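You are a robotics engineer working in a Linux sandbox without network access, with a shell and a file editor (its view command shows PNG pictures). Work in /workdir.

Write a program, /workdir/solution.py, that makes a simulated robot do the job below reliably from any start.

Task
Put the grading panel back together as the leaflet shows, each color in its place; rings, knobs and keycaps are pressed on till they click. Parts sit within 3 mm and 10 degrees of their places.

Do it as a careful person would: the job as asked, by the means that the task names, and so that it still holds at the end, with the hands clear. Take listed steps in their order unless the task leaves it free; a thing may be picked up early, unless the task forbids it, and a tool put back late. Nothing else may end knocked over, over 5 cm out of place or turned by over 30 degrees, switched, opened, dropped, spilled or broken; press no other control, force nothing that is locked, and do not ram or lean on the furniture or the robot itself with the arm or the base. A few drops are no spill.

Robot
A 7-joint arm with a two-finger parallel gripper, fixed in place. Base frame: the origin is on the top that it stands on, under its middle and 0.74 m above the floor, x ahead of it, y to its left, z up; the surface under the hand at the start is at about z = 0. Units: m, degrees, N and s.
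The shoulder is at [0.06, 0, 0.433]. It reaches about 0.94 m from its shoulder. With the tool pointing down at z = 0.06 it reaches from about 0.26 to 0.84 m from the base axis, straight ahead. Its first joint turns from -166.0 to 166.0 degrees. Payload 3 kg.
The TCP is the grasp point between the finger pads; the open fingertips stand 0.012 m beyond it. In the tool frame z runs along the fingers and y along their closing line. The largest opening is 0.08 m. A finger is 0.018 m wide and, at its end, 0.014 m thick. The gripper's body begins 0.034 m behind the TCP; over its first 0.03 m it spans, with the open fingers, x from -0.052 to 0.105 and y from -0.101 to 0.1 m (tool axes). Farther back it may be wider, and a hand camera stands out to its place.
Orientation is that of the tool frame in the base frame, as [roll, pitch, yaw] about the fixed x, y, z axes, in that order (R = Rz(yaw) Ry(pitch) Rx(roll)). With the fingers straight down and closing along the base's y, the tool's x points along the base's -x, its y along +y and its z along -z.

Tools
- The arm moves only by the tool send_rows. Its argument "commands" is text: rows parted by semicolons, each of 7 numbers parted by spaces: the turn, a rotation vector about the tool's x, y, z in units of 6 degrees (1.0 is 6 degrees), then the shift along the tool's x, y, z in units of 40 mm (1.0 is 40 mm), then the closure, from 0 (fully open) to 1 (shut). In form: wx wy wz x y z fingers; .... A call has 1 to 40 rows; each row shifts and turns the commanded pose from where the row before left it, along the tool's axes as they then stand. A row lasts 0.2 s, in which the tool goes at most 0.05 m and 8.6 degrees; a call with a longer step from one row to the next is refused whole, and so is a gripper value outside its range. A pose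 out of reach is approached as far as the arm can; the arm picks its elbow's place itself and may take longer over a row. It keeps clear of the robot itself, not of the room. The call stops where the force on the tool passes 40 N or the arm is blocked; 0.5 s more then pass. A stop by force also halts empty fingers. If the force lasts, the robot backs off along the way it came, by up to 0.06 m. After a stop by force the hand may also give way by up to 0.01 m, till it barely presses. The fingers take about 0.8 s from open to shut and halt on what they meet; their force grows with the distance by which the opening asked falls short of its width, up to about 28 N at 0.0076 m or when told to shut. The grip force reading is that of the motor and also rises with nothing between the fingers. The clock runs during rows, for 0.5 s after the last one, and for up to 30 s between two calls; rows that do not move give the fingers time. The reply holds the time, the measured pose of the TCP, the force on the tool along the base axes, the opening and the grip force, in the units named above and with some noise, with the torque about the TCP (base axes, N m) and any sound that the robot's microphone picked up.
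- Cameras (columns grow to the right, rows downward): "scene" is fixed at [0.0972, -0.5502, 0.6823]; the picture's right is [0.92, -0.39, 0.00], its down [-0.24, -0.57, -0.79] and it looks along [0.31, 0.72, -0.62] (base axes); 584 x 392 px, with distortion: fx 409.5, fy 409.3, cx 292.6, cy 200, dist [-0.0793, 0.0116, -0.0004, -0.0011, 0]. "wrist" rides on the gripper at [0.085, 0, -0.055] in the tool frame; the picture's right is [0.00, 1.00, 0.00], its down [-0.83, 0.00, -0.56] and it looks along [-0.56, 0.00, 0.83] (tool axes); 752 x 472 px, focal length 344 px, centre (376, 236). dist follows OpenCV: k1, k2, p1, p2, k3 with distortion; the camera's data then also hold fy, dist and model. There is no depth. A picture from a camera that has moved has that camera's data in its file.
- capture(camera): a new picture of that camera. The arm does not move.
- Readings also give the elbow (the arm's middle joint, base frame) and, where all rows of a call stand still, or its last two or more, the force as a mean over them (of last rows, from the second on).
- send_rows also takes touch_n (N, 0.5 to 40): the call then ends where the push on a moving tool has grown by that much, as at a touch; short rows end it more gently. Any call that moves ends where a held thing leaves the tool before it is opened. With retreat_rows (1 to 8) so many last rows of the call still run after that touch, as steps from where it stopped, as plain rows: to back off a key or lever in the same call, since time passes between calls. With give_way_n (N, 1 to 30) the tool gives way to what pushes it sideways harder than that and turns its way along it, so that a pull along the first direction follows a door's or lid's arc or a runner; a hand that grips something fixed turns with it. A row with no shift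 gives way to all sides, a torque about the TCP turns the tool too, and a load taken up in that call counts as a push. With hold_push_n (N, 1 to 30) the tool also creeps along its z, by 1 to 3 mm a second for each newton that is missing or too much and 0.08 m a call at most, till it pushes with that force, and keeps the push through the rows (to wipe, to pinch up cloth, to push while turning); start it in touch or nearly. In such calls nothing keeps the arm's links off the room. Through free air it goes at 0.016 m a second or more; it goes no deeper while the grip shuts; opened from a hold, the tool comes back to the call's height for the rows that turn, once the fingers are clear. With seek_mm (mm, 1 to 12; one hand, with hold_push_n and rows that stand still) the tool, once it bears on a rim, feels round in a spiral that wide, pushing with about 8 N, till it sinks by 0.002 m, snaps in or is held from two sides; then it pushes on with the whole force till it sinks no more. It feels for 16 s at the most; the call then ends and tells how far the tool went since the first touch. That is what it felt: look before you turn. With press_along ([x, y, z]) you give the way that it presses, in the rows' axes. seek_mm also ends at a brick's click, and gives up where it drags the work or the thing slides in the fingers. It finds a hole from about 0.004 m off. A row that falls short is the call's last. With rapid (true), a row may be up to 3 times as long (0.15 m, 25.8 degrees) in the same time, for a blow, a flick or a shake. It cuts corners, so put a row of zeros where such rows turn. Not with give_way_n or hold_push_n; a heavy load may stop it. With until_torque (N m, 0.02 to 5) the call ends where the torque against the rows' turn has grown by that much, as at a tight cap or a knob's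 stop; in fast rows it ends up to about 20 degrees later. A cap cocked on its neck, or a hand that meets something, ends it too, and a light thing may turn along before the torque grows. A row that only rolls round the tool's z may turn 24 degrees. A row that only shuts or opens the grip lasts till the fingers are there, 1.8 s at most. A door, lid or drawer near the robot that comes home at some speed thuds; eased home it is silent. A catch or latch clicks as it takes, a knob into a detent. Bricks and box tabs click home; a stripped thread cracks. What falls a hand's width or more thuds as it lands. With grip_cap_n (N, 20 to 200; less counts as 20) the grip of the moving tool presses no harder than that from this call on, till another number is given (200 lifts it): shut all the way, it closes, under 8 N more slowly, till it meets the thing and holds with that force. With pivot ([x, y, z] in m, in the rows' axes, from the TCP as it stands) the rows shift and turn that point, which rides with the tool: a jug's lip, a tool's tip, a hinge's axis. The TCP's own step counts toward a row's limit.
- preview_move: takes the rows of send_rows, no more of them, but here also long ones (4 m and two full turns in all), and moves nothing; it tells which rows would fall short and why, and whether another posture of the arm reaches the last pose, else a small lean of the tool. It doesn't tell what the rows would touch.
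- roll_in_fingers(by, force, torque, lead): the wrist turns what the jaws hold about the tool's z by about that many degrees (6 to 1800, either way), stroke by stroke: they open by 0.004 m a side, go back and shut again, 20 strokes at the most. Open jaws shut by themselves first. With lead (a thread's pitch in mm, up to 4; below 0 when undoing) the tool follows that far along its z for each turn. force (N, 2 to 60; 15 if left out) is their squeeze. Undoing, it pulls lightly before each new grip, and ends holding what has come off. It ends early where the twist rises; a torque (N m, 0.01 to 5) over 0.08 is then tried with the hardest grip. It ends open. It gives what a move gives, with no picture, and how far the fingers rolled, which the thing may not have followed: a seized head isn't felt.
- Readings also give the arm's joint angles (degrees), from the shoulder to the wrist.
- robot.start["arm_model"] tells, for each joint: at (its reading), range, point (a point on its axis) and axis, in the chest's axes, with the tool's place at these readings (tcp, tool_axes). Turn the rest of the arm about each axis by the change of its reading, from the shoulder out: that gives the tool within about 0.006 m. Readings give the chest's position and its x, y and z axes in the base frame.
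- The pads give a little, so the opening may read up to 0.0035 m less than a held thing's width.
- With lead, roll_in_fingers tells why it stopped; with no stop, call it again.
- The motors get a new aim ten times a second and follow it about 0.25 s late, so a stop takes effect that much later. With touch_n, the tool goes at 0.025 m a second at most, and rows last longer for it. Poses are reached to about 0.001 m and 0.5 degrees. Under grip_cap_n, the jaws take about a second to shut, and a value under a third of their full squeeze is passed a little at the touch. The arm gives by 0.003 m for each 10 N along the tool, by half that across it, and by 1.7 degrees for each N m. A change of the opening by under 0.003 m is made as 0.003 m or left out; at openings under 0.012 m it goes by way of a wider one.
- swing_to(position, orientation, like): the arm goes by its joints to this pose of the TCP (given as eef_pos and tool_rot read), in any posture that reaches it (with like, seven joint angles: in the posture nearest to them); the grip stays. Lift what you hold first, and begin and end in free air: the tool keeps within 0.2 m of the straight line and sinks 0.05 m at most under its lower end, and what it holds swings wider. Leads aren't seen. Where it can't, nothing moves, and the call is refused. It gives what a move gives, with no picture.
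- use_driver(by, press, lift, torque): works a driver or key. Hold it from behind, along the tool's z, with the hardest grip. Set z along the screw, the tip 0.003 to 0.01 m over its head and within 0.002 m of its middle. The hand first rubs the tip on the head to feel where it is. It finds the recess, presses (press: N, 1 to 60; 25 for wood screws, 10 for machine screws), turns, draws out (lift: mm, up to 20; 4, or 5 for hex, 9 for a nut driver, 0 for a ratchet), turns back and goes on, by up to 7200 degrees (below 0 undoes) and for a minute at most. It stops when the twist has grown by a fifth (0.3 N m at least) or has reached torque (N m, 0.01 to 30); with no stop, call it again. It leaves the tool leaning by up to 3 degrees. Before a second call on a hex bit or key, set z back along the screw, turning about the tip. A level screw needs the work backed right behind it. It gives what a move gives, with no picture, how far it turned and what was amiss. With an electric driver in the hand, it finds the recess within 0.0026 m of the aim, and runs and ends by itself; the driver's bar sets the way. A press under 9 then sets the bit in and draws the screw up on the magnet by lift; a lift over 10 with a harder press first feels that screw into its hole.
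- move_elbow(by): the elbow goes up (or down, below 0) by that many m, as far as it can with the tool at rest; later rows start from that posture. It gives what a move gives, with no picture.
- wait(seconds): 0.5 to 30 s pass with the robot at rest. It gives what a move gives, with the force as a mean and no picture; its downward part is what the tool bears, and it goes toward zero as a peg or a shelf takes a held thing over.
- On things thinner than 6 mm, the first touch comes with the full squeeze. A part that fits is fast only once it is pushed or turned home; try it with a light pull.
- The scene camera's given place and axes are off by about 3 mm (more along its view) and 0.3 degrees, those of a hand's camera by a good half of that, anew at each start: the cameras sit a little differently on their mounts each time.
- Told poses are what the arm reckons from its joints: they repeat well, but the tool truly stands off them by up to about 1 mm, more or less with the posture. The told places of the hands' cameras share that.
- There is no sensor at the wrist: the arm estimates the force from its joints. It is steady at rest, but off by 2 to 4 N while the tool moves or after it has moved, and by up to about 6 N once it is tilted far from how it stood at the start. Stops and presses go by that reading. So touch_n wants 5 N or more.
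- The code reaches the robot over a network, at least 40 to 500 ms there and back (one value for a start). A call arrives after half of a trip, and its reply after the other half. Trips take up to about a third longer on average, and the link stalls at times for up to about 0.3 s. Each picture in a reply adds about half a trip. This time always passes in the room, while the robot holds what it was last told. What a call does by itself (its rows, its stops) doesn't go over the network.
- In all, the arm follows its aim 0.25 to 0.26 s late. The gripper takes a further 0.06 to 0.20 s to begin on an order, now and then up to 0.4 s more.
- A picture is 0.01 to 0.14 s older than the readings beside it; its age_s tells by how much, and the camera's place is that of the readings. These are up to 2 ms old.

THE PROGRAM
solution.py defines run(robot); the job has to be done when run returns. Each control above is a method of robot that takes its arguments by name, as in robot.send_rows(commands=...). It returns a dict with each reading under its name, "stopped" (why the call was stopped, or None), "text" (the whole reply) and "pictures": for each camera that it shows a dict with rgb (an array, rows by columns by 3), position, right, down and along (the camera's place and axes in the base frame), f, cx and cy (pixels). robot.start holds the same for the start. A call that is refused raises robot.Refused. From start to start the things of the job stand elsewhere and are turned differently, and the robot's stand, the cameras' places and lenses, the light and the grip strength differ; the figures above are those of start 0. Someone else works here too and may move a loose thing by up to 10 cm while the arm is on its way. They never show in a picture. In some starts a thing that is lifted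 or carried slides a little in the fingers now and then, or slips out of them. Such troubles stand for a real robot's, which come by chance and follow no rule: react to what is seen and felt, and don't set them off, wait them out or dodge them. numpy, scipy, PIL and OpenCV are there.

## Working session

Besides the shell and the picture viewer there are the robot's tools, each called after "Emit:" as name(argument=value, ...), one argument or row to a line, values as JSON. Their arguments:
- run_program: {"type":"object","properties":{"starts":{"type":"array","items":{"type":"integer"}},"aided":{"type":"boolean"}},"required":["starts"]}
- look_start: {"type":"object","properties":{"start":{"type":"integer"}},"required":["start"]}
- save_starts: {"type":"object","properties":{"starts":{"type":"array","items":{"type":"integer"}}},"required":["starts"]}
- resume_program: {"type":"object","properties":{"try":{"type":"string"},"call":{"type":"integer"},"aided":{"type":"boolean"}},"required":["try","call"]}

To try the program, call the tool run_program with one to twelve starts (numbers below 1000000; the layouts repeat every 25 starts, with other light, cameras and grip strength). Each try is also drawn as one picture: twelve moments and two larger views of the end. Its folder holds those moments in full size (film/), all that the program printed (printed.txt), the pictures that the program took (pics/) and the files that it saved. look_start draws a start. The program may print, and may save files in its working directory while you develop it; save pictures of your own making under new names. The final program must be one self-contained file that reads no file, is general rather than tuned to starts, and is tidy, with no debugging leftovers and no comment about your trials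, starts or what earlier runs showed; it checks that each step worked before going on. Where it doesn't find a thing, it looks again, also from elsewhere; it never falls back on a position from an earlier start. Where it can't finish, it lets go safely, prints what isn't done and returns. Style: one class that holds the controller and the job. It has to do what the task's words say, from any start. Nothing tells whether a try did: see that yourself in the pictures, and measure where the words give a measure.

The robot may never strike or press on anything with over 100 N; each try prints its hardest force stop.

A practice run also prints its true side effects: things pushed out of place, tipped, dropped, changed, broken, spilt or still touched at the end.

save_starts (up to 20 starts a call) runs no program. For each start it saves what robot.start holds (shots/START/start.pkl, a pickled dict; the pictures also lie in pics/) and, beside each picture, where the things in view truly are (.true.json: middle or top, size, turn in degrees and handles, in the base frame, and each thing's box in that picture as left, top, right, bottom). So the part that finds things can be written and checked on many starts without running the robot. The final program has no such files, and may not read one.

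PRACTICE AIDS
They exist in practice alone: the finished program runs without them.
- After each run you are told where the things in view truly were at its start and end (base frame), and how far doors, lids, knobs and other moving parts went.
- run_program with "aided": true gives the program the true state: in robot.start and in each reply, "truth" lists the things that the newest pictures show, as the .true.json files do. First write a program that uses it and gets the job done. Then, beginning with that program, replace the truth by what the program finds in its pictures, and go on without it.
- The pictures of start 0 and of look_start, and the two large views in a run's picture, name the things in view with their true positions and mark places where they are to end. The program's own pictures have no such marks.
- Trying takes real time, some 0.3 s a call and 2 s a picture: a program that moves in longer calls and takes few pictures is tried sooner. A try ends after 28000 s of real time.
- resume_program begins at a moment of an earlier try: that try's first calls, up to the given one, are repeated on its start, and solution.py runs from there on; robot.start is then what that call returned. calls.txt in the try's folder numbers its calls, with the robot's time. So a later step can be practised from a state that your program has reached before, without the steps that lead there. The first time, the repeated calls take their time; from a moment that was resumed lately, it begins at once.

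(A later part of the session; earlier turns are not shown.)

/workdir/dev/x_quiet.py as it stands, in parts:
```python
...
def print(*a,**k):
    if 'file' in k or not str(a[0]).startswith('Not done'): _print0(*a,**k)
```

```bash
cd /workdir; for s in 518 522 504 507; do echo "== $s"; grep -E "^!!|PRINT" runs/057_start$s/log.txt | cut -c1-170 | awk '{k=$0; sub(/^[0-9]+ /,"",k); print}' | uniq -c | head -60; done; cat dev/x_drop3.py; cat dev/at.py
```

```text
== 518
      1 !! DROP white knob at row 8 of 14
      1 PRINT white knob: the part slipped out of the fingers
      1 !! recover RuntimeError: the part slipped out of the fingers
      1 !! fallen: rough [423.0, -133.0, 12.0] q 0.79 views 4 fit [424.0, -133.0, 10.0] tilt 179 q 0.72 True truth [([0.424, -0.134, 0.01], 26.0, 180)]
      1 !! stray pick tilt 179 twist 313 lean -20 -> 44 cost 3.9 gap 7.1
      1 !! fallen: rough [131.0, -285.0, 13.0] q 0.82 views 4 fit [131.0, -285.0, 13.0] tilt 88 q 0.82 True truth [([0.131, -0.285, 0.013], -105.0, 88)]
      1 !! stray pick tilt 88 twist 90 lean 44 -> -20 cost 6.1 gap 7.2
      1 !! fallen: rough [410.0, 358.0, 10.0] q 0.77 views 4 fit [410.0, 358.0, 10.0] tilt 1 q 0.78 True truth [([0.411, 0.358, 0.01], 63.0, 0)]
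      1 !! DROP white knob at row 12 of 19
      1 PRINT white knob: the part slipped out of the fingers
      1 !! recover RuntimeError: the part slipped out of the fingers
      1 !! fallen: rough [342.0, -186.0, 10.0] q 0.72 views 4 fit [342.0, -186.0, 9.0] tilt 91 q 0.69 True truth [([0.343, -0.187, 0.009], 84.0, 90)]
      1 !! stray pick tilt 91 twist 123 lean 0 -> 0 cost 1.5 gap 8.2
      1 !! fallen: rough [687.0, 149.0, 14.0] q 0.87 views 4 fit [687.0, 149.0, 13.0] tilt 87 q 0.78 True truth [([0.687, 0.148, 0.013], -165.0, 88)]
      1 !! stray pick tilt 87 twist 88 lean -12 -> 48 cost 4.2 gap 7.1
      1 !! fallen: rough [684.0, 141.0, 14.0] q 0.84 views 4 fit [684.0, 141.0, 14.0] tilt 1 q 0.78 True truth [([0.684, 0.14, 0.014], 156.0, 0)]
      1 !! DROP teal keycap at row 15 of 18
      1 PRINT teal keycap: the part slipped out of the fingers
      1 !! recover RuntimeError: the part slipped out of the fingers
      1 !! fallen: rough [424.0, 5.0, 38.0] q 0.89 views 4 fit [424.0, 5.0, 34.0] tilt 179 q 0.80 True truth [([0.424, 0.004, 0.034], -108.0, 180)]
      1 !! stray pick tilt 179 twist 332 lean -12 -> 48 cost 6.9 gap 3.4
      1 !! fallen: rough [685.0, 145.0, 14.0] q 0.94 views 4 fit [685.0, 145.0, 14.0] tilt 89 q 0.81 True truth [([0.685, 0.145, 0.014], 13.0, 90)]
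      1 !! stray pick tilt 89 twist 259 lean 44 -> -20 cost 6.6 gap 7.1
      1 !! fallen: rough [683.0, 149.0, 12.0] q 0.86 views 4 fit [683.0, 149.0, 12.0] tilt 1 q 0.81 True truth [([0.683, 0.148, 0.012], -74.0, 0)]
      1 !! DROP yellow keycap at row 16 of 22
      1 PRINT yellow keycap: the part slipped out of the fingers
      1 !! recover RuntimeError: the part slipped out of the fingers
      1 !! fallen: rough [360.0, 48.0, 35.0] q 0.58 views 4 fit [360.0, 48.0, 36.0] tilt 90 q 0.80 True truth [([0.361, 0.047, 0.036], -177.0, 90)]
      1 !! stray pick tilt 90 twist 201 lean 0 -> 0 cost 2.1 gap 8.1
      1 !! fallen: rough [293.0, -254.0, 15.0] q 0.67 views 4 fit [293.0, -254.0, 14.0] tilt 90 q 0.85 True truth [([0.293, -0.255, 0.014], 133.0, 90)]
      1 !! stray pick tilt 90 twist 284 lean -20 -> 44 cost 5.0 gap 7.1
      1 !! fallen: rough [261.0, -220.0, 13.0] q 0.76 views 4 fit [261.0, -220.0, 12.0] tilt 1 q 0.84 True truth [([0.261, -0.221, 0.012], -46.0, 0)]
      1 !! DROP purple keycap at row 4 of 10
      1 PRINT purple keycap: the part slipped out of the fingers
      1 !! recover RuntimeError: the part slipped out of the fingers
      1 !! fallen: rough [306.0, -77.0, 38.0] q 0.89 views 3 fit [306.0, -77.0, 34.0] tilt 176 q 0.74 True truth []
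      1 !! stray pick tilt 176 twist 326 lean -20 -> 44 cost 9.1 gap 11.1
      1 PRINT purple keycap: the fingers did not close on the part as they should
      1 !! recover RuntimeError: the fingers did not close on the part as they should
      1 !! fallen: rough [307.0, -77.0, 38.0] q 0.85 views 3 fit [306.0, -77.0, 34.0] tilt 172 q 0.76 True truth []
      1 !! stray pick tilt 172 twist 326 lean -20 -> 48 cost 10.9 gap 11.0
      1 PRINT purple keycap: the fingers did not close on the part as they should
      1 !! recover RuntimeError: the fingers did not close on the part as they should
      1 !! fallen: rough [307.0, -76.0, 38.0] q 0.76 views 3 fit [307.0, -76.0, 34.0] tilt 178 q 0.76 True truth []
      1 !! stray pick tilt 178 twist 326 lean -20 -> 44 cost 12.6 gap 10.6
      1 PRINT purple keycap: the fingers did not close on the part as they should
      1 !! recover RuntimeError: the fingers did not close on the part as they should
      1 !! fallen: rough [307.0, -76.0, 38.0] q 0.69 views 3 fit [307.0, -76.0, 34.0] tilt 179 q 0.79 True truth []
      1 !! stray pick tilt 179 twist 326 lean -20 -> 44 cost 14.5 gap 10.5
      1 PRINT purple keycap: the fingers did not close on the part as they should
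      1 !! recover RuntimeError: the fingers did not close on the part as they should
      1 !! DROP orange keycap at row 17 of 22
      1 PRINT orange keycap: the part slipped out of the fingers
      1 !! recover RuntimeError: the part slipped out of the fingers
      1 !! fallen: rough [414.0, -123.0, 11.0] q 0.88 views 4 fit [414.0, -123.0, 10.0] tilt 90 q 0.85 True truth []
      1 !! stray pick tilt 90 twist 154 lean 0 -> 0 cost 0.1 gap 7.0
      1 !! fallen: rough [296.0, -257.0, 14.0] q 0.92 views 4 fit [296.0, -257.0, 14.0] tilt 89 q 0.86 True truth []
      1 !! stray pick tilt 89 twist 81 lean -20 -> 44 cost 3.1 gap 7.1
      1 !! fallen: rough [259.0, -220.0, 12.0] q 0.76 views 4 fit [259.0, -219.0, 12.0] tilt 0 q 0.88 True truth []
      1 !! fallen: rough [307.0, -76.0, 37.0] q 0.77 views 3 fit [307.0, -76.0, 34.0] tilt 178 q 0.74 True truth []
== 522
      1 !! DROP blue knob at row 8 of 13
      1 PRINT blue knob: the part slipped out of the fingers
      1 !! recover RuntimeError: the part slipped out of the fingers
      1 !! fallen: rough [349.0, 350.0, 36.0] q 0.81 views 4 fit [349.0, 349.0, 35.0] tilt 81 q 0.84 True truth [([0.35, 0.35, 0.036], 172.0, 82)]
      1 !! stray pick tilt 81 twist 242 lean -20 -> 36 cost 3.4 gap 7.6
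      1 !! fallen: rough [343.0, 103.0, 14.0] q 0.81 views 4 fit [343.0, 103.0, 13.0] tilt 0 q 0.93 True truth [([0.344, 0.104, 0.014], 10.0, 0)]
      1 !! DROP green knob at row 9 of 18
      1 PRINT green knob: the part slipped out of the fingers
      1 !! recover RuntimeError: the part slipped out of the fingers
      1 !! fallen: rough [351.0, 287.0, 38.0] q 0.75 views 4 fit [351.0, 287.0, 37.0] tilt 0 q 0.85 True truth [([0.352, 0.288, 0.038], 104.0, 0)]
      1 !! stray pick tilt 0 twist 180 lean 0 -> 0 cost 0.1 gap 7.1
      1 !! fallen: rough [90.0, 675.0, 10.0] q 0.90 views 4 fit [90.0, 675.0, 9.0] tilt 0 q 0.92 True truth [([0.09, 0.677, 0.01], 149.0, 0)]
      1 !! DROP teal keycap at row 8 of 20
      1 PRINT teal keycap: the part slipped out of the fingers
      1 !! recover RuntimeError: the part slipped out of the fingers
      1 !! fallen: rough [347.0, 239.0, 9.0] q 0.63 views 4 fit [347.0, 239.0, 7.0] tilt 0 q 0.78 True truth []
      1 PRINT teal keycap: no grip on the part is in reach
      1 !! recover RuntimeError: no grip on the part is in reach
      1 PRINT teal keycap: no grip on the part is in reach
      1 !! recover RuntimeError: no grip on the part is in reach
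      1 PRINT teal keycap: no grip on the part is in reach
      1 !! recover RuntimeError: no grip on the part is in reach
      1 PRINT teal keycap: no grip on the part is in reach
      1 !! recover RuntimeError: no grip on the part is in reach
      1 PRINT teal keycap: no grip on the part is in reach
      1 !! recover RuntimeError: no grip on the part is in reach
      1 PRINT teal keycap: no grip on the part is in reach
      1 !! recover RuntimeError: no grip on the part is in reach
      1 !! DROP yellow keycap at row 14 of 20
      1 PRINT yellow keycap: the part slipped out of the fingers
      1 !! recover RuntimeError: the part slipped out of the fingers
      1 !! fallen: rough [339.0, 444.0, 38.0] q 0.80 views 4 fit [340.0, 444.0, 33.0] tilt 178 q 0.69 True truth [([0.34, 0.445, 0.034], 179.0, 180)]
      1 !! stray pick tilt 178 twist 217 lean -20 -> 44 cost 4.6 gap 7.3
      1 !! fallen: rough [296.0, 171.0, 14.0] q 0.78 views 4 fit [295.0, 171.0, 13.0] tilt 90 q 0.90 True truth [([0.296, 0.172, 0.014], 39.0, 90)]
      1 !! stray pick tilt 90 twist 85 lean -20 -> 44 cost 4.5 gap 7.5
      1 !! fallen: rough [290.0, 176.0, 12.0] q 0.77 views 4 fit [290.0, 175.0, 11.0] tilt 2 q 0.80 True truth [([0.29, 0.177, 0.012], 37.0, 0)]
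      1 !! fallen: rough [290.0, 175.0, 13.0] q 0.80 views 4 fit [290.0, 175.0, 11.0] tilt 2 q 0.85 True truth [([0.29, 0.176, 0.012], -142.0, 0)]
      1 PRINT teal keycap: the hand met something on its way to the part
      1 !! recover RuntimeError: the hand met something on its way to the part
      1 PRINT teal keycap: the hand met something on its way to the part
      1 !! recover RuntimeError: the hand met something on its way to the part
      1 PRINT teal keycap: the hand met something on its way to the part
      1 !! recover RuntimeError: the hand met something on its way to the part
      1 PRINT teal keycap: the hand met something on its way to the part
      1 !! recover RuntimeError: the hand met something on its way to the part
      1 PRINT teal keycap: the hand met something on its way to the part
      1 !! recover RuntimeError: the hand met something on its way to the part
      1 PRINT teal keycap: the hand met something on its way to the part
      1 !! recover RuntimeError: the hand met something on its way to the part
      1 !! DROP orange keycap at row 12 of 17
      1 PRINT orange keycap: the part slipped out of the fingers
      1 !! recover RuntimeError: the part slipped out of the fingers
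      1 !! fallen: rough [319.0, 307.0, 36.0] q 0.63 views 4 fit [320.0, 306.0, 35.0] tilt 90 q 0.71 True truth []
      1 PRINT orange keycap: the hand has no room to grip the fallen part
      1 !! recover RuntimeError: the hand has no room to grip the fallen part
      1 !! fallen: rough [320.0, 307.0, 37.0] q 0.59 views 4 fit [320.0, 306.0, 35.0] tilt 89 q 0.74 True truth []
      1 PRINT orange keycap: the hand has no room to grip the fallen part
      1 !! recover RuntimeError: the hand has no room to grip the fallen part
      1 !! fallen: rough [320.0, 306.0, 37.0] q 0.63 views 4 fit [321.0, 306.0, 35.0] tilt 88 q 0.70 True truth []
      1 PRINT orange keycap: the hand has no room to grip the fallen part
== 504
      1 !! DROP red knob at row 9 of 12
      1 PRINT red knob: the part slipped out of the fingers
      1 !! recover RuntimeError: the part slipped out of the fingers
      1 !! fallen: rough [463.0, -175.0, 36.0] q 0.54 views 4 fit [459.0, -174.0, 35.0] tilt 88 q 0.80 True truth [([0.457, -0.174, 0.035], 78.0, 90)]
      1 !! stray pick tilt 88 twist 189 lean -12 -> 48 cost 2.3 gap 7.3
      1 !! fallen: rough [242.0, -279.0, 14.0] q 0.81 views 4 fit [242.0, -278.0, 15.0] tilt 0 q 0.73 True truth [([0.24, -0.278, 0.014], 56.0, 0)]
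      1 !! DROP green knob at row 10 of 17
      1 PRINT green knob: the part slipped out of the fingers
      1 !! recover RuntimeError: the part slipped out of the fingers
      1 !! fallen: rough [336.0, -376.0, 9.0] q 0.80 views 4 fit [335.0, -376.0, 9.0] tilt 87 q 0.85 True truth [([0.333, -0.375, 0.009], -151.0, 88)]
      1 !! stray pick tilt 87 twist 264 lean 0 -> 0 cost 1.4 gap 7.9
      1 !! fallen: rough [238.0, -285.0, 14.0] q 0.84 views 4 fit [238.0, -285.0, 13.0] tilt 88 q 0.75 True truth [([0.236, -0.285, 0.013], 119.0, 88)]
      1 !! stray pick tilt 88 twist 280 lean -20 -> 44 cost 6.4 gap 7.0
      1 !! fallen: rough [241.0, -284.0, 14.0] q 0.88 views 4 fit [241.0, -284.0, 15.0] tilt 0 q 0.85 True truth [([0.239, -0.283, 0.014], 126.0, 0)]
      1 PRINT green knob: the part is no longer where it was seen
      1 !! recover RuntimeError: the part is no longer where it was seen
      1 !! fallen: rough [213.0, -273.0, 14.0] q 0.83 views 4 fit [213.0, -272.0, 14.0] tilt 1 q 0.74 True truth [([0.211, -0.272, 0.014], 127.0, 0)]
      1 !! DROP teal keycap at row 6 of 12
      1 PRINT teal keycap: the part slipped out of the fingers
      1 !! recover RuntimeError: the part slipped out of the fingers
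      1 !! fallen: rough [360.0, -281.0, 35.0] q 0.85 views 4 fit [359.0, -281.0, 34.0] tilt 1 q 0.80 True truth []
      1 !! stray pick tilt 1 twist 328 lean 0 -> 0 cost 3.1 gap 8.4
      1 !! fallen: rough [244.0, -281.0, 13.0] q 0.88 views 4 fit [245.0, -280.0, 12.0] tilt 2 q 0.79 True truth []
      1 !! DROP orange keycap at row 7 of 16
      1 PRINT orange keycap: the part slipped out of the fingers
      1 !! recover RuntimeError: the part slipped out of the fingers
      1 !! fallen: rough [309.0, -328.0, 8.0] q 0.74 views 4 fit [309.0, -327.0, 8.0] tilt 2 q 0.78 True truth []
      1 !! DROP purple keycap at row 7 of 12
      1 PRINT purple keycap: the part slipped out of the fingers
      1 !! recover RuntimeError: the part slipped out of the fingers
      1 !! fallen: rough [429.0, -360.0, 34.0] q 0.89 views 4 fit [429.0, -359.0, 34.0] tilt 2 q 0.88 True truth []
      1 !! stray pick tilt 2 twist 149 lean 0 -> 0 cost 2.3 gap 7.6
      1 !! fallen: rough [241.0, -387.0, 12.0] q 0.85 views 4 fit [241.0, -387.0, 12.0] tilt 2 q 0.87 True truth []
      1 !! DROP purple keycap at row 10 of 13
      1 PRINT purple keycap: the part slipped out of the fingers
      1 !! recover RuntimeError: the part slipped out of the fingers
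      1 !! fallen: none found
      1 PRINT purple keycap: the part was not found
      1 !! recover RuntimeError: the part was not found
      1 !! fallen: none found
      1 PRINT purple keycap: the part was not found
      1 !! recover RuntimeError: the part was not found
      1 !! fallen: none found
      1 PRINT purple keycap: the part was not found
      1 !! recover RuntimeError: the part was not found
      1 !! fallen: none found
      1 PRINT purple keycap: the part was not found
      1 !! recover RuntimeError: the part was not found
      1 PRINT calls 1226 pics 369 real 1317 s
== 507
      1 PRINT silver ring: the part is no longer where it was seen
      1 !! recover RuntimeError: the part is no longer where it was seen
      1 !! DROP green knob at row 12 of 17
      1 PRINT green knob: the part slipped out of the fingers
      1 !! recover RuntimeError: the part slipped out of the fingers
      1 !! fallen: rough [409.0, 160.0, 34.0] q 0.87 views 4 fit [409.0, 159.0, 34.0] tilt 88 q 0.80 True truth [([0.409, 0.158, 0.035], -80.0, 88)]
      1 !! stray pick tilt 88 twist 215 lean 0 -> 0 cost 4.5 gap 10.6
      1 PRINT green knob: the fingers did not close on the part as they should
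      1 !! recover RuntimeError: the fingers did not close on the part as they should
      1 !! fallen: rough [410.0, 159.0, 34.0] q 0.87 views 4 fit [410.0, 159.0, 33.0] tilt 90 q 0.89 True truth [([0.409, 0.158, 0.035], -81.0, 88)]
      1 !! stray pick tilt 90 twist 216 lean 0 -> 0 cost 6.4 gap 10.6
      1 PRINT green knob: the fingers did not close on the part as they should
      1 !! recover RuntimeError: the fingers did not close on the part as they should
      1 !! fallen: rough [408.0, 161.0, 34.0] q 0.86 views 4 fit [408.0, 160.0, 34.0] tilt 89 q 0.87 True truth [([0.407, 0.159, 0.035], -82.0, 88)]
      1 !! stray pick tilt 89 twist 110 lean 0 -> 0 cost 6.0 gap 10.7
      1 PRINT green knob: the fingers did not close on the part as they should
      1 !! recover RuntimeError: the fingers did not close on the part as they should
      1 !! fallen: rough [408.0, 161.0, 34.0] q 0.89 views 4 fit [408.0, 161.0, 33.0] tilt 89 q 0.88 True truth [([0.408, 0.16, 0.035], -82.0, 88)]
      1 !! stray pick tilt 89 twist 110 lean 0 -> 0 cost 7.9 gap 10.7
      1 PRINT green knob: the fingers did not close on the part as they should
      1 !! recover RuntimeError: the fingers did not close on the part as they should
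      1 !! fallen: rough [409.0, 163.0, 34.0] q 0.87 views 4 fit [409.0, 163.0, 34.0] tilt 89 q 0.88 True truth [([0.409, 0.162, 0.035], -81.0, 88)]
      1 !! stray pick tilt 89 twist 200 lean 0 -> 0 cost 8.2 gap 10.5
      1 PRINT green knob: the fingers did not close on the part as they should
      1 !! recover RuntimeError: the fingers did not close on the part as they should
      1 !! fallen: rough [410.0, 163.0, 32.0] q 0.85 views 4 fit [409.0, 163.0, 33.0] tilt 89 q 0.86 True truth [([0.408, 0.162, 0.035], -81.0, 88)]
      1 !! stray pick tilt 89 twist 110 lean 0 -> 0 cost 9.7 gap 10.6
      1 PRINT green knob: the fingers did not close on the part as they should
      1 !! recover RuntimeError: the fingers did not close on the part as they should
      1 !! fallen: rough [410.0, 165.0, 34.0] q 0.86 views 4 fit [410.0, 165.0, 34.0] tilt 90 q 0.88 True truth [([0.41, 0.164, 0.035], -80.0, 88)]
      1 !! stray pick tilt 90 twist 339 lean -20 -> 44 cost 12.5 gap 8.0
      1 !! fallen: rough [378.0, -50.0, 13.0] q 0.72 views 4 fit [378.0, -50.0, 13.0] tilt 0 q 0.88 True truth [([0.377, -0.051, 0.014], 83.0, 0)]
      1 !! DROP white knob at row 8 of 14
      1 PRINT white knob: the part slipped out of the fingers
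      1 !! recover RuntimeError: the part slipped out of the fingers
      1 !! fallen: rough [525.0, 26.0, 35.0] q 0.85 views 4 fit [525.0, 26.0, 35.0] tilt 1 q 0.84 True truth [([0.525, 0.024, 0.036], 58.0, 0)]
      1 !! stray pick tilt 1 twist 132 lean 0 -> 0 cost 1.5 gap 7.0
      1 !! fallen: rough [450.0, -108.0, 13.0] q 0.75 views 4 fit [450.0, -108.0, 13.0] tilt 0 q 0.76 True truth [([0.45, -0.109, 0.014], 87.0, 0)]
      1 !! DROP white knob at row 7 of 14
      1 PRINT white knob: the part slipped out of the fingers
      1 !! recover RuntimeError: the part slipped out of the fingers
      1 !! fallen: rough [517.0, 6.0, 36.0] q 0.88 views 4 fit [517.0, 6.0, 33.0] tilt 179 q 0.73 True truth [([0.516, 0.004, 0.036], 57.0, 0)]
      1 !! stray pick tilt 179 twist 127 lean -20 -> 44 cost 4.4 gap 7.0
      1 !! fallen: rough [373.0, -48.0, 12.0] q 0.78 views 4 fit [373.0, -49.0, 12.0] tilt 89 q 0.80 True truth [([0.373, -0.05, 0.013], 15.0, 88)]
      1 !! stray pick tilt 89 twist 304 lean -20 -> 44 cost 4.9 gap 7.2
      1 PRINT white knob: stopped in row 1: the arm was blocked (arm near the robot's body); the commanded pose is now the measured one
      1 !! recover RuntimeError: stopped in row 1: the arm was blocked (arm near the robot's body); the commanded pose is now the measured one
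      1 !! fallen: rough [377.0, -48.0, 14.0] q 0.75 views 4 fit [377.0, -48.0, 13.0] tilt 1 q 0.74 True truth [([0.377, -0.049, 0.014], -138.0, 0)]
      1 !! DROP yellow keycap at row 9 of 13
      1 PRINT yellow keycap: the part slipped out of the fingers
      1 !! recover RuntimeError: the part slipped out of the fingers
      1 !! fallen: rough [454.0, 126.0, 34.0] q 0.84 views 4 fit [455.0, 126.0, 33.0] tilt 1 q 0.84 True truth [([0.454, 0.125, 0.034], -109.0, 0)]
      1 !! stray pick tilt 1 twist 222 lean 0 -> 0 cost 4.1 gap 3.1
      1 !! fallen: rough [372.0, -41.0, 12.0] q 0.70 views 4 fit [372.0, -41.0, 11.0] tilt 3 q 0.81 True truth [([0.371, -0.043, 0.012], 172.0, 0)]
      1 !! DROP orange keycap at row 5 of 12
      1 PRINT orange keycap: the part slipped out of the fingers
      1 !! recover RuntimeError: the part slipped out of the fingers
      1 !! fallen: rough [418.0, -80.0, 14.0] q 0.58 views 4 fit [418.0, -81.0, 13.0] tilt 90 q 0.87 True truth []
      1 !! stray pick tilt 90 twist 248 lean -20 -> 44 cost 2.9 gap 7.0
      1 !! fallen: rough [450.0, -107.0, 11.0] q 0.85 views 4 fit [450.0, -107.0, 11.0] tilt 2 q 0.84 True truth []
# practice only: opens the fingers at a random point of a carry
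_rng=None; _todo=None
_hover=PanelJob.hover_at
def _drop_hover(J,seat):
    global _rng,_todo
    if _rng is None:
        _rng=np.random.default_rng(int(J.robot.start['pictures']['wrist']['rgb'][::7,::7].sum())+DROP_SEED)
        pool=[s for s in J.seats if s.kind in DROP_KINDS]
        _todo=[pool[i] for i in _rng.permutation(len(pool))[:DROP_N]]
    if any(seat is s for s in _todo):
        places=[p for p in J.seat_grips(seat) if p.lean==J.held.grip.lean]
        place=next(filter(J.reachable,places),None)
        if place:
            _todo=[s for s in _todo if s is not seat]; J.stray_grips.clear()
            rows=J.rows(J.route(backed(shifted(place,0.02*UP),0.035))+[shifted(place,0.02*UP)],0.045,7.5)+J.still(2)
            k=int(_rng.integers(len(rows)//3,len(rows)-2)) if _rng.random()<.6 else int(_rng.integers(max(0,len(rows)-7),len(rows)-2))
            rows=[list(r) for r in rows]
            for r in rows[k:]: r[6]=max(0,1-(KINDS[seat.kind].width+.012)/.08)
            _L('!! DROP',seat.colour,seat.kind,'at row',k,'of',len(rows))
            held=J.held; J.held=None; J.send(rows[:k+3]); J.aim=J.measured(); J.held=held
            J.set_opening(0.0); _L('!! no slip noticed')
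    return _hover(J,seat)
PanelJob.hover_at=_drop_hover
def _tilt(f): return np.degrees(np.arccos(np.clip(f.axes[2,2],-1,1)))
_wrap('fit_fallen',None,lambda J,r,V,rough:_L('!! fallen: rough',_r(rough.centre*1e3,0),'q %.2f'%rough.quality,'views',len(V),'fit',_r(r.centre*1e3,0),'tilt %.0f q %.2f'%(_tilt(r),r.quality),J.rests(V,r,.62),'truth',[t[1:] for t in _near(J,r.centre) if r.kind in t[0]]))
_wrap('find_fallen',None,lambda J,r,s:r or _L('!! fallen: none found'))
_wrap('pick_up',lambda J,p,g:p.stray and _L('!! stray pick tilt %.0f twist %.0f lean %d -> %d cost %.1f gap %.1f'%(_tilt(p),g.twist,g.lean,g.last_lean,g.cost,g.gap*1e3)))
# crops round a point from the captures that follow the n-th log line matching a pattern: run,pattern,n,x,y,z,count[,r]
import sys,re; sys.path.insert(0,'/workdir/dev')
from sets import *
A=[]
for a in sys.argv[1:]:
    run,pat,n,x,y,z,cnt,*r=a.split(','); L=open(f'/workdir/runs/{run}/log.txt').read().splitlines()
    i=[k for k,l in enumerate(L) if pat in l][int(n)]; cnt=int(cnt)
    caps=[int(l.split()[0]) for l in (L[i:] if cnt>0 else L[:i]) if l.endswith(' capture')]
    for c in (caps[:cnt] if cnt>0 else caps[cnt:]):
        J,v,s=restore(run,c); im,_=crop(v,np.array([x,y,z],float)/1e3,r=float(r[0])/1e3 if r else .05,n=260)
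        cv2.putText(im,'%s:%d'%(run[9:],c),(2,14),0,.5,(255,255,0),1); A.append(im)
A+=[0*A[0]]*(-len(A)%6)
cv2.imwrite('/workdir/dev/a.jpg',np.vstack([np.hstack(A[i:i+6]) for i in range(0,len(A),6)])[...,::-1])
```

```bash
cd /workdir; grep -n "DROP purple" runs/057_start504/log.txt; awk '/DROP purple/{c++} c==2' runs/057_start504/log.txt | head -60 | cut -c1-200; ls runs/057_start504 runs/057_start504/film; cat dev/x_log.py
```

```text
948:!! DROP purple keycap at row 7 of 12
1066:!! DROP purple keycap at row 10 of 13
!! DROP purple keycap at row 10 of 13
803 send_rows 13 {} t 1221.8 [499.3, -407.9, 67.2] [179.9, -11.8, 107.0] F [0.8, -1.6, 0.6] op 0.0314 0.0 J [-49, 48, 5, 102, 2, 39, 25]  
804 send_rows 1 {} t 1223.1 [499.2, -407.8, 67.2] [179.9, -11.8, 107.0] F [0.7, -1.6, 0.7] op 0.0 22.8 J [-49, 48, 5, 102, 2, 39, 25]  
PRINT purple keycap: the part slipped out of the fingers
!! recover RuntimeError: the part slipped out of the fingers
805 send_rows 1 {} t 1224.2 [499.2, -407.8, 67.1] [179.9, -11.8, 106.9] F [0.8, -1.6, 0.7] op 0.0059 0.1 J [-49, 48, 5, 102, 2, 39, 25]  
806 send_rows 3 {} t 1225.5 [502.7, -419.7, 125.5] [-179.7, -11.9, 106.9] F [1.9, 0.1, 1.4] op 0.0059 0.0 J [-49, 42, 4, 102, 2, 45, 25]  
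807 send_rows 6 {} t 1227.3 [437.9, -357.6, 330.0] [-179.9, -0.2, 108.7] F [2.4, 0.0, 0.4] op 0.0059 0.1 J [-46, 3, 2, 130, 0, 46, 28]  
808 swing_to 1 {'position': [0.41, -0.33, 0.33], 'orientation': [180.0, -6.08, 137.12], 'like': [-42.88, 0.0, 0.0, 140.0, 0.0, 60.0, 0.0]} t 1228.8 [411.4, -326.3, 330.1] [-179.8, -5.9, 137.4] F [3.0,
809 capture
   note 8 sure 0 missing [('purple', 'keycap')]
810 swing_to 1 {'position': [0.41, -0.33, 0.33], 'orientation': [180.0, -6.08, 137.12], 'like': [-42.88, 0.0, 0.0, 140.0, 0.0, 60.0, 0.0]} t 1230.2 [411.3, -326.2, 330.0] [-179.8, -5.9, 137.2] F [2.8,
811 send_rows 1 {} t 1231.6 [411.3, -326.3, 329.9] [179.8, -6.1, 137.3] F [2.0, -1.7, 0.8] op 0.0 25.0 J [-45, 0, 2, 134, 0, 52, 0]  
812 preview 6 ok
813 send_rows 17 {} t 1235.9 [509.8, -390.8, 189.5] [-179.9, -12.3, 57.0] F [2.3, -1.4, 2.3] op 0.0 25.2 J [-42, 30, -1, 114, 20, 39, 64]  
814 capture
815 preview 5 ok
816 send_rows 13 {} t 1239.6 [484.7, -393.7, 190.2] [179.8, -12.2, 137.1] F [0.8, -1.3, 0.3] op 0.0 25.0 J [-47, 31, 4, 110, -2, 50, 1]  
817 capture
818 preview 5 ok
819 send_rows 13 {} t 1243.3 [483.2, -419.0, 189.5] [179.5, -11.9, -142.8] F [0.8, 0.7, 0.7] op 0.0 25.2 J [-52, 30, 9, 114, -25, 41, -60]  
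820 capture
821 preview 5 ok
822 send_rows 13 {} t 1247.1 [507.8, -424.9, 189.8] [-180.0, -11.7, -62.9] F [0.4, -0.9, 2.2] op 0.0 25.2 J [-69, 33, 24, 117, -40, 25, -131]  
823 capture
824 send_rows 5 {} t 1249.0 [437.3, -357.7, 330.0] [-179.9, 0.0, -64.2] F [3.1, -1.7, 2.7] op 0.0 25.4 J [-87, 4, 44, 131, -3, 46, -156]  
825 swing_to 1 {'position': [0.36, -0.27, 0.33], 'orientation': [-180.0, -6.08, 138.0], 'like': [-42.0, 0.0, 0.0, 140.0, 0.0, 60.0, 0.0]} t 1253.5 [357.3, -268.2, 330.0] [-179.9, -6.1, 138.1] F [2.5, 
826 capture
827 swing_to 1 {'position': [0.45, -0.35, 0.33], 'orientation': [180.0, 0.0, 138.0], 'like': [-42.0, 0.0, 0.0, 140.0, 0.0, 60.0, 0.0]} t 1255.4 [446.1, -347.8, 329.6] [-180.0, -0.4, 138.1] F [2.7, 0.1
828 capture
829 swing_to 1 {'position': [0.22, -0.37, 0.33], 'orientation': [-180.0, -6.08, 113.0], 'like': [-67.0, 0.0, 0.0, 140.0, 0.0, 60.0, 0.0]} t 1257.5 [216.1, -367.9, 330.1] [179.9, -6.2, 112.9] F [2.5, 0
830 capture
831 swing_to 1 {'position': [0.26, -0.48, 0.33], 'orientation': [180.0, 0.0, 113.0], 'like': [-67.0, 0.0, 0.0, 140.0, 0.0, 60.0, 0.0]} t 1259.2 [263.3, -478.6, 330.3] [-179.9, -0.2, 113.0] F [1.7, 0.6
832 capture
833 swing_to 1 {'position': [0.44, -0.12, 0.33], 'orientation': [-180.0, -6.08, 163.0], 'like': [-17.0, 0.0, 0.0, 140.0, 0.0, 60.0, 0.0]} t 1262.0 [442.3, -116.5, 330.1] [-179.9, -5.9, 162.8] F [1.2, 
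834 capture
835 swing_to 1 {'position': [0.56, -0.15, 0.33], 'orientation': [-180.0, 0.0, 163.0], 'like': [-17.0, 0.0, 0.0, 140.0, 0.0, 60.0, 0.0]} t 1263.7 [557.6, -151.9, 329.6] [179.8, -0.3, 162.8] F [2.0, 0.6
836 capture
837 swing_to 1 {'position': [0.34, -0.21, 0.33], 'orientation': [180.0, -38.48, 143.0], 'like': [-37.0, 0.0, 0.0, 140.0, 0.0, 60.0, 0.0]} t 1265.7 [339.1, -211.2, 330.1] [180.0, -38.0, 142.9] F [1.5, 
838 capture
839 swing_to 1 {'position': [0.2, -0.32, 0.33], 'orientation': [180.0, -38.48, 113.0], 'like': [-67.0, 0.0, 0.0, 140.0, 0.0, 60.0, 0.0]} t 1268.0 [196.9, -322.5, 329.9] [-179.9, -38.5, 112.9] F [0.4, 
840 capture
841 swing_to 1 {'position': [0.4, -0.25, 0.33], 'orientation': [-180.0, 0.0, 143.0], 'like': [-37.0, 0.0, 0.0, 140.0, 0.0, 60.0, 0.0]} t 1270.3 [395.5, -252.9, 329.7] [179.9, 0.0, 143.0] F [-0.3, -1.6
842 swing_to 1 {'position': [0.41, -0.04, 0.33], 'orientation': [-180.0, -38.48, 173.0], 'like': [-7.0, 0.0, 0.0, 140.0, 0.0, 60.0, 0.0]} t 1272.5 [406.9, -42.1, 330.1] [-179.9, -38.4, 173.1] F [2.0, 
843 capture
844 swing_to 1 {'position': [0.38, 0.14, 0.33], 'orientation': [-180.0, -38.48, -157.0], 'like': [23.0, 0.0, 0.0, 140.0, 0.0, 60.0, 0.0]} t 1275.3 [382.0, 136.0, 330.3] [179.9, -38.3, -157.0] F [0.7, 
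845 capture
846 swing_to 1 {'position': [0.46, 0.06, 0.33], 'orientation': [-180.0, -6.08, -172.0], 'like': [8.0, 0.0, 0.0, 140.0, 0.0, 60.0, 0.0]} t 1278.1 [456.8, 55.9, 330.6] [179.8, -6.1, -171.7] F [1.7, 0.0,
847 capture
848 swing_to 1 {'position': [0.57, 0.07, 0.33], 'orientation': [-180.0, 0.0, -172.0], 'like': [8.0, 0.0, 0.0, 140.0, 0.0, 60.0, 0.0]} t 1279.8 [575.4, 72.2, 329.4] [180.0, -0.2, -172.0] F [1.6, -0.3, 
849 capture
850 swing_to 1 {'position': [0.4, 0.22, 0.33], 'orientation': [-180.0, -6.08, -147.0], 'like': [33.0, 0.0, 0.0, 140.0, 0.0, 60.0, 0.0]} t 1282.4 [396.3, 217.5, 330.1] [-179.8, -6.1, -147.2] F [2.3, 0.
851 capture
852 swing_to 1 {'position': [0.27, 0.28, 0.33], 'orientation': [-180.0, -38.48, -127.0], 'like': [53.0, 0.0, 0.0, 140.0, 0.0, 60.0, 0.0]} t 1284.4 [271.0, 279.3, 330.0] [179.9, -38.2, -126.8] F [2.5, 
853 capture
854 swing_to 1 {'position': [0.1, 0.35, 0.33], 'orientation': [-180.0, -38.48, -97.0], 'like': [83.0, 0.0, 0.0, 140.0, 0.0, 60.0, 0.0]} t 1286.5 [102.6, 347.0, 330.0] [-180.0, -38.5, -96.7] F [3.7, 1.
855 capture
856 swing_to 1 {'position': [0.27, 0.34, 0.33], 'orientation': [180.0, -6.08, -122.0], 'like': [58.0, 0.0, 0.0, 140.0, 0.0, 60.0, 0.0]} t 1289.2 [271.8, 339.2, 329.6] [-179.8, -6.2, -122.1] F [2.4, -1
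857 capture
858 swing_to 1 {'position': [0.5, 0.28, 0.33], 'orientation': [-180.0, 0.0, -147.0], 'like': [33.0, 0.0, 0.0, 140.0, 0.0, 60.0, 0.0]} t 1291.1 [497.0, 283.4, 329.7] [179.6, -0.2, -147.0] F [1.5, -0.5,
runs/057_start504:
calls.txt
film
film.png
log.txt
pics
printed.txt
solution.py
states.pkl

runs/057_start504/film:
00_0s.png
01_55s.png
02_106s.png
03_169s.png
04_274s.png
05_428s.png
06_600s.png
07_783s.png
08_973s.png
09_1199s.png
10_1480s.png
11_1736s.png
import json as _json, time as _time, pickle as _pickle, traceback as _tb
_log=open('log.txt','w')
def _L(*a): print(*a,file=_log); _log.flush()
import builtins as _b
def print(*a,**k):
    if 'file' in k: _b.print(*a,**k)
    else:
        _b.print('PRINT',*a,file=_log); _log.flush()
        if str(a[0]).startswith(('Not done','Stopped','calls')): _b.print(*a)
def _r(x,n=1): return [round(float(v),n) for v in np.ravel(x)]
_KNOWN=('stopped','text','t','eef_pos','tool_rot','wrist_force','wrist_torque','opening','grip_force','joint angles','elbow',"joints allow a turn about the tool's z of",'chest position','chest axes','truth','pictures','mean force','stops so far')
class _Proxy:
    def __init__(s,r): s.r=r; s.start=r.start; s.Refused=r.Refused; s.n=0; s.truth=None; s.pics=0; s.known={}
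    def __getattr__(s,name):
        def call(**k):
            s.n+=1
            try: r=getattr(s.r,name)(**k)
            except s.Refused as e: _L(s.n,name,'REFUSED',e); raise
            o={a:(b if not isinstance(b,list) else _r(b,2)) for a,b in k.items() if a!='commands'}
            if name=='capture':
                s.truth=r.get('truth'); _L(s.n,'capture')
                T=s.truth or []
                if isinstance(T,dict): T=T.get('things',[])
                for t in T:
                    old=s.known.setdefault(t['name'],[])
                    if all(np.linalg.norm(np.array(t['centre'])-o)>.004 for o in old):
                        old.append(np.array(t['centre']))
                        if s.n>35 and (t['centre'][2]<.026 or t.get('tilt',0)>8): _L('   TRUTH new',t['name'],t['centre'],t.get('yaw'),t.get('tilt'))
            elif name=='preview_move': _L(s.n,'preview',len(k['commands'].split(';')),'ok' if 'fall short' not in r['text'] else r['text'][:260].replace('\n',' '))
            else: _L(s.n,name,len(k.get('commands','').split(';')),o,'t',r['t'],_r(np.array(r['eef_pos'])*1e3),r['tool_rot'],'F',r['wrist_force'],'op',r['opening'],r['grip_force'],'J',[int(j) for j in r['joint angles']],(r['stopped'] or '')[:110],{a:b for a,b in r.items() if a not in _KNOWN and not a.startswith('stopped')} or '')
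            return r
        return call
def _wrap(name,before=None,after=None):
    f=getattr(PanelJob,name)
    def g(self,*a,**k):
        if before: before(self,*a,**k)
        r=f(self,*a,**k)
        if after: after(self,r,*a,**k)
        return r
    setattr(PanelJob,name,g)
def _P(p): return 'pose %s yaw %.0f twist %.0f lean %.0f'%(_r(p.position*1e3),p.yaw,p.twist,p.lean)
def _near(J,c):
    T=J.robot.truth or []
    if isinstance(T,dict): T=T.get('things',[])
    T=[t for t in T if np.linalg.norm(np.array(t['centre'])-c)<.025]
    return [(t['name'],t['centre'],t.get('yaw'),t.get('tilt')) for t in T]
_wrap('fill',lambda J,s:_L('=== FILL',s.kind,s.colour,s.uv,_r(J.seated_part(s).centre*1e3)))
_wrap('pick_up',lambda J,p,g:_L('-- pick',p.kind,p.colour,_r(p.centre*1e3),_P(g),'rough %.0f cost %.1f'%(J.roughness(p,g.yaw)*1e3,g.cost)),lambda J,r,p,g:_L('   held',_r(J.held.centre*1e3,2),'hover',_r(p.centre*1e3),'q %.2f'%getattr(p,'quality',-1),'close',_r(J.held.grip.target.centre*1e3),'q %.2f'%getattr(J.held.grip.target,'quality',-1),'regrip',J.held.regrip,'L',_r([s.lightness for s in p.sightings],2)))
_wrap('put_on',lambda J,s,g,*a:_L('-- put',_P(g)),lambda J,r,s,g,*a:_L('   done',s.done))
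_wrap('set_down',lambda J:_L('-- set_down'))
_wrap('recover',lambda J:_L('!! recover',_tb.format_exc().strip().splitlines()[-1]))
_wrap('refind_panel',lambda J:_L('!! refind panel'))
_wrap('holds_fast',lambda J:_L('!! pull test'))
_wrap('track_panel',None,lambda J,r,*a,**k:_L('   panel',r,None if J.panel is None else _r(J.panel*[1e3,1e3,1e3,1],2)))
_wrap('note',None,lambda J,r,v:_L('   note',len(J.parts),'sure',sum(p.sure for p in J.parts),'missing',[(s.colour,s.kind) for s in J.missing([s for s in J.seats if not s.done])][:5]))
_wrap('calibrate',None,lambda J,r:_L('   mount',_r(J.mount_error,2)))
_states=[]
def _lean(p): return dict(vars(p),failed_grips=[],ground=None,sightings=[Record(**dict(vars(s),ground=None)) for s in p.sightings])
def _after_look(J,v):
    J.robot.pics+=1
    _states.append(dict(call=J.robot.n,state={a:b for a,b in J.state.items() if a not in('pictures','text','truth')},panel=J.panel,err=J.mount_error,held=J.held and dict(vars(J.held),sightings=[],grip=None),done=[s.done for s in J.seats],parts=[_lean(p) for p in J.parts],truth=J.robot.truth))
_wrap('look',None,_after_look)
def _inhand(J,v):
    if J.held:
        c=J.carried(v); T=[t for t in _near(J,c.centre) if J.held.kind in t[0]]
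        if T: _L('   inhand',T[0][0],_r(np.array(T[0][1])*1e3-c.centre*1e3,0),'tilt',T[0][3])
_wrap('look',None,_inhand)
def _end(J,r):
    if J.panel is not None: J.swing(lookout(J.panel)); J.look()
_wrap('finish',None,_end)
_run=run
def run(robot):
    t=_time.time(); p=_Proxy(robot)
    try: _run(p)
    except Exception: _L(_tb.format_exc()); raise
    finally:
        _pickle.dump(_states,open('states.pkl','wb')); print('calls',p.n,'pics',p.pics,'real %.0f s'%(_time.time()-t))
```

```bash
cd /workdir; python3 dev/at.py "057_start504,DROP purple,1,495,-400,30,6,110" && python3 - <<'E'
import cv2
im=cv2.imread('/workdir/dev/a.jpg'); print(im.shape)
E
ls runs/057_start504/pics | sed -n 1,3p; ls runs/057_start504/pics | wc -l; cat dev/pp.py
```

```text
(260, 1560, 3)
000_scene.json
000_scene.png
000_wrist.json
742
import cv2,glob,sys,os,json,numpy as np
def pics(run): return sorted(glob.glob('/workdir/runs/%s/pics/*_wrist.png'%run),key=lambda f:int(os.path.basename(f).split('_')[0]))
def calls(run):
    C=[l.split() for l in open('/workdir/runs/%s/calls.txt'%run)]
    return C
if __name__=='__main__':
    run=sys.argv[1]; C=calls(run); caps=[int(c[0]) for c in C if c[3]=='capture']; P=pics(run)[1:]
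    if len(sys.argv)==2:
        print(' '.join('%d:z%d'%(c,1e3*json.load(open(f[:-4]+'.json'))['position'][2]) for c,f in zip(caps,P)))
    else:
        A=[]
        for c in sys.argv[2:]:
            r=run
            if ':' in c: r,c=c.split(':'); r=run[:9]+r
            caps=[int(k[0]) for k in calls(r) if k[3]=='capture']
            im=cv2.resize(cv2.imread(pics(r)[1+caps.index(int(c))]),None,fx=.7,fy=.7,interpolation=cv2.INTER_AREA); cv2.putText(im,r[9:]+':'+c,(3,16),0,.55,(0,255,255),2); A.append(im)
        A+=[0*A[0]]*(-len(A)%3)
        cv2.imwrite('/workdir/dev/a.jpg',np.vstack([np.hstack(A[i:i+3]) for i in range(0,len(A),3)]))
```

View /workdir/dev/a.jpg

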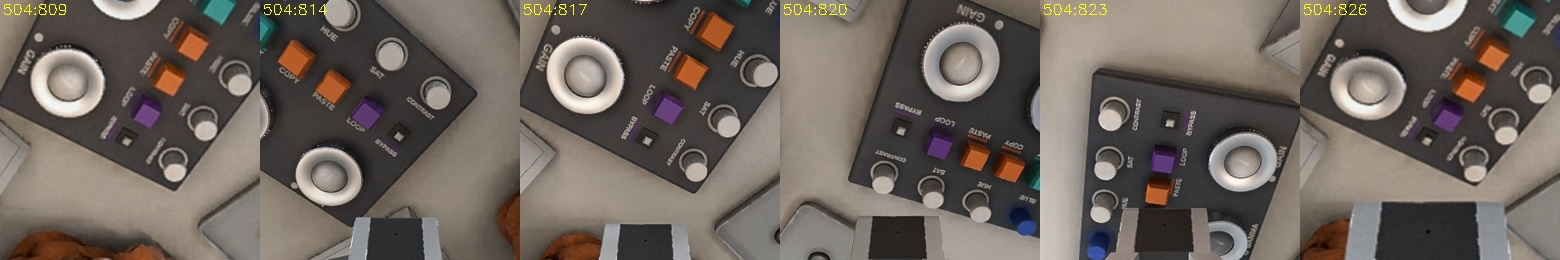

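```bash
cd /workdir; python3 dev/pp.py 057_start504 809 814 817 820 823 828; cat runs/057_start504/printed.txt | tail -30 | cut -c1-300
```

```text
calls 1226 pics 369 real 1317 s
```

View /workdir/dev/a.jpg

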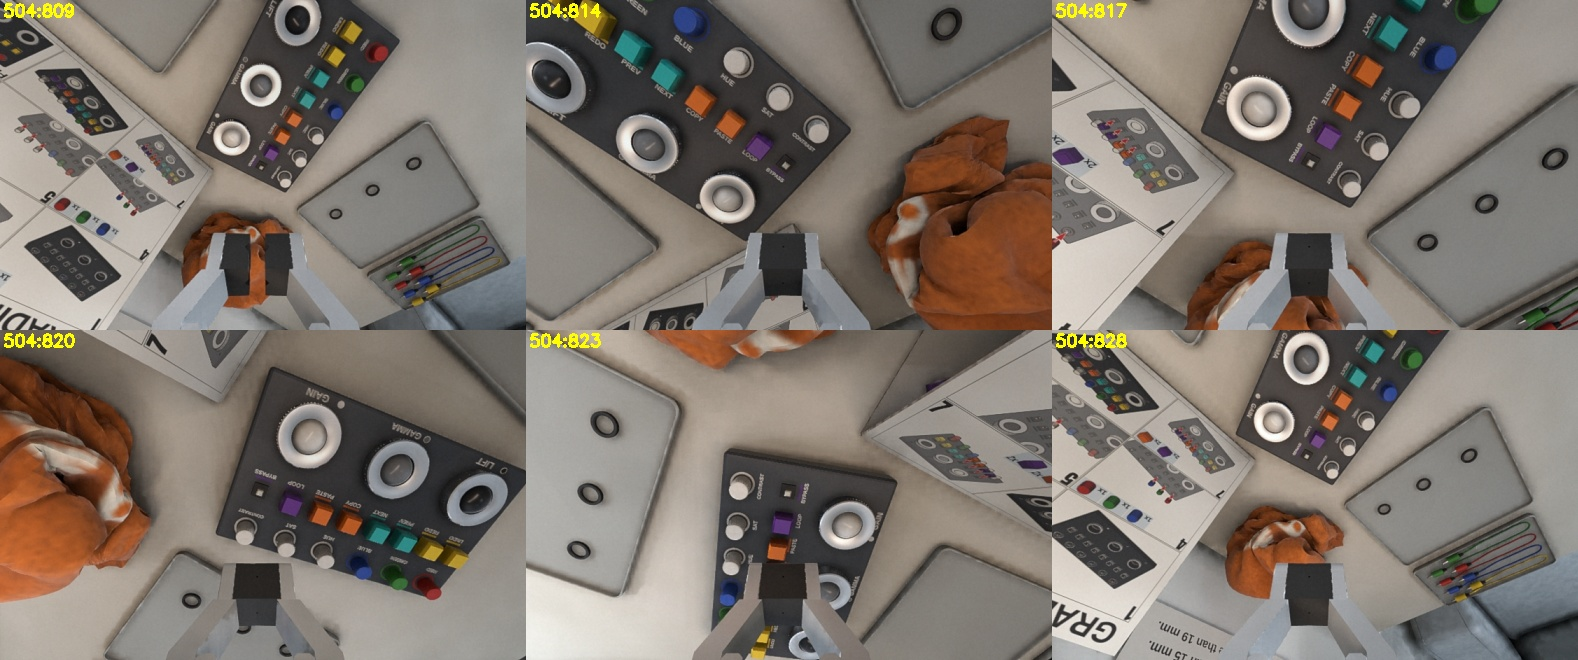

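```bash
cd /workdir; python3 dev/at.py "057_start522,DROP teal,0,347,239,7,12,60"; grep -n -A14 "pick keycap teal" runs/057_start522/log.txt | tail -32 | cut -c1-220
```

```text
1739-1335 preview 9 ok
1740-1336 preview 9 ok
1741:-- pick keycap teal [346.3, 238.9, 6.9] pose [346.3, 238.9, 14.4] yaw 299 twist 259 lean 0 rough 172 cost 24.9
1742-1337 send_rows 19 {} t 1918.1 [345.0, 239.7, 74.1] [179.9, 0.4, -61.3] F [-2.6, -1.2, 0.7] op 0.0331 0.0 J [40, 29, 2, 154, 16, -3, -92]  
1743-1338 capture
1744-   note 7 sure 1 missing [('orange', 'keycap')]
1745-1339 send_rows 7 {'touch_n': 10} t 1920.8 [346.9, 239.6, 38.0] [-179.9, -0.1, -60.9] F [-1.6, 0.1, 0.9] op 0.0331 0.1 J [40, 36, 3, 150, 15, -7, -91] stopped in row 2: the force on the tool changed by as much as was
1746-PRINT teal keycap: the hand met something on its way to the part
1747-!! recover RuntimeError: the hand met something on its way to the part
1748-1340 send_rows 1 {} t 1921.7 [346.8, 239.6, 38.0] [-179.9, -0.1, -60.9] F [-1.4, 0.1, 0.4] op 0.039 0.0 J [40, 36, 3, 150, 15, -7, -91]  
1749-1341 send_rows 3 {} t 1922.9 [346.5, 239.2, 97.7] [-179.9, -0.1, -60.9] F [-1.0, -0.8, -0.6] op 0.039 0.0 J [43, 23, 0, 155, 14, 0, -90]  
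1750-1342 send_rows 7 {} t 1924.9 [382.7, 269.2, 330.8] [179.8, 0.1, -60.8] F [-1.1, -2.2, 1.1] op 0.039 0.1 J [52, -13, -13, 149, -4, 43, -76]  
1751-1343 swing_to 1 {'position': [0.33, 0.22, 0.33], 'orientation': [-180.0, -17.61, -140.16], 'like': [39.84, 0.0, 0.0, 140.0, 0.0, 60.0, 0.0]} t 1927.4 [328.5, 224.1, 330.3] [-179.7, -17.6, -140.5] F [-1.5, -2.5, -0.4
1752-1344 capture
1753-   note 7 sure 1 missing [('orange', 'keycap')]
1754-1345 preview 9 ok
1755-1346 preview 9 ok
1756:-- pick keycap teal [346.5, 239.0, 6.9] pose [346.5, 239.0, 14.4] yaw 299 twist 259 lean 0 rough 171 cost 26.9
1757-1347 send_rows 19 {} t 1932.4 [345.6, 240.1, 74.0] [179.9, 0.5, -60.5] F [-3.4, -1.0, 0.4] op 0.0331 0.0 J [40, 29, 2, 153, 17, -3, -93]  
1758-1348 capture
1759-   note 7 sure 1 missing [('orange', 'keycap')]
1760-1349 send_rows 7 {'touch_n': 10} t 1935.1 [347.0, 239.7, 38.3] [-179.9, -0.2, -61.1] F [-2.1, -1.0, 2.8] op 0.0331 0.1 J [40, 37, 3, 150, 16, -7, -92] stopped in row 2: the force on the tool changed by as much as wa
1761-PRINT teal keycap: the hand met something on its way to the part
1762-!! recover RuntimeError: the hand met something on its way to the part
1763-1350 send_rows 1 {} t 1936.1 [347.0, 239.7, 38.3] [-179.9, -0.2, -61.1] F [-1.9, -1.1, 2.2] op 0.039 0.0 J [40, 37, 3, 150, 16, -7, -92]  
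1764-1351 send_rows 3 {} t 1937.2 [346.7, 239.0, 98.3] [-179.9, -0.2, -61.1] F [-0.3, -0.6, 0.8] op 0.039 0.0 J [44, 23, 0, 155, 16, 0, -91]  
1765-1352 send_rows 7 {} t 1939.2 [382.3, 268.5, 330.1] [179.9, 0.1, -61.5] F [-0.7, -0.8, -0.8] op 0.039 0.2 J [54, -13, -14, 149, -4, 43, -75]  
1766-1353 swing_to 1 {'position': [0.33, 0.22, 0.33], 'orientation': [-180.0, -17.58, -140.17], 'like': [39.83, 0.0, 0.0, 140.0, 0.0, 60.0, 0.0]} t 1941.7 [328.7, 224.1, 329.5] [179.9, -17.4, -140.4] F [-2.7, -2.8, 1.9] 
1767-1354 capture
1768-   note 7 sure 1 missing [('orange', 'keycap')]
1769-=== FILL keycap orange (0.049440000000000005, 0.0201) [300.4, 348.0, 37.0]
1770-1355 swing_to 1 {'position': [0.33, 0.22, 0.33], 'orientation': [-180.0, -17.58, -140.17], 'like': [39.83, 0.0, 0.0, 140.0, 0.0, 60.0, 0.0]} t 1942.8 [328.7, 224.1, 329.6] [179.8, -17.4, -140.2] F [-2.4, -2.6, 1.9] 
```

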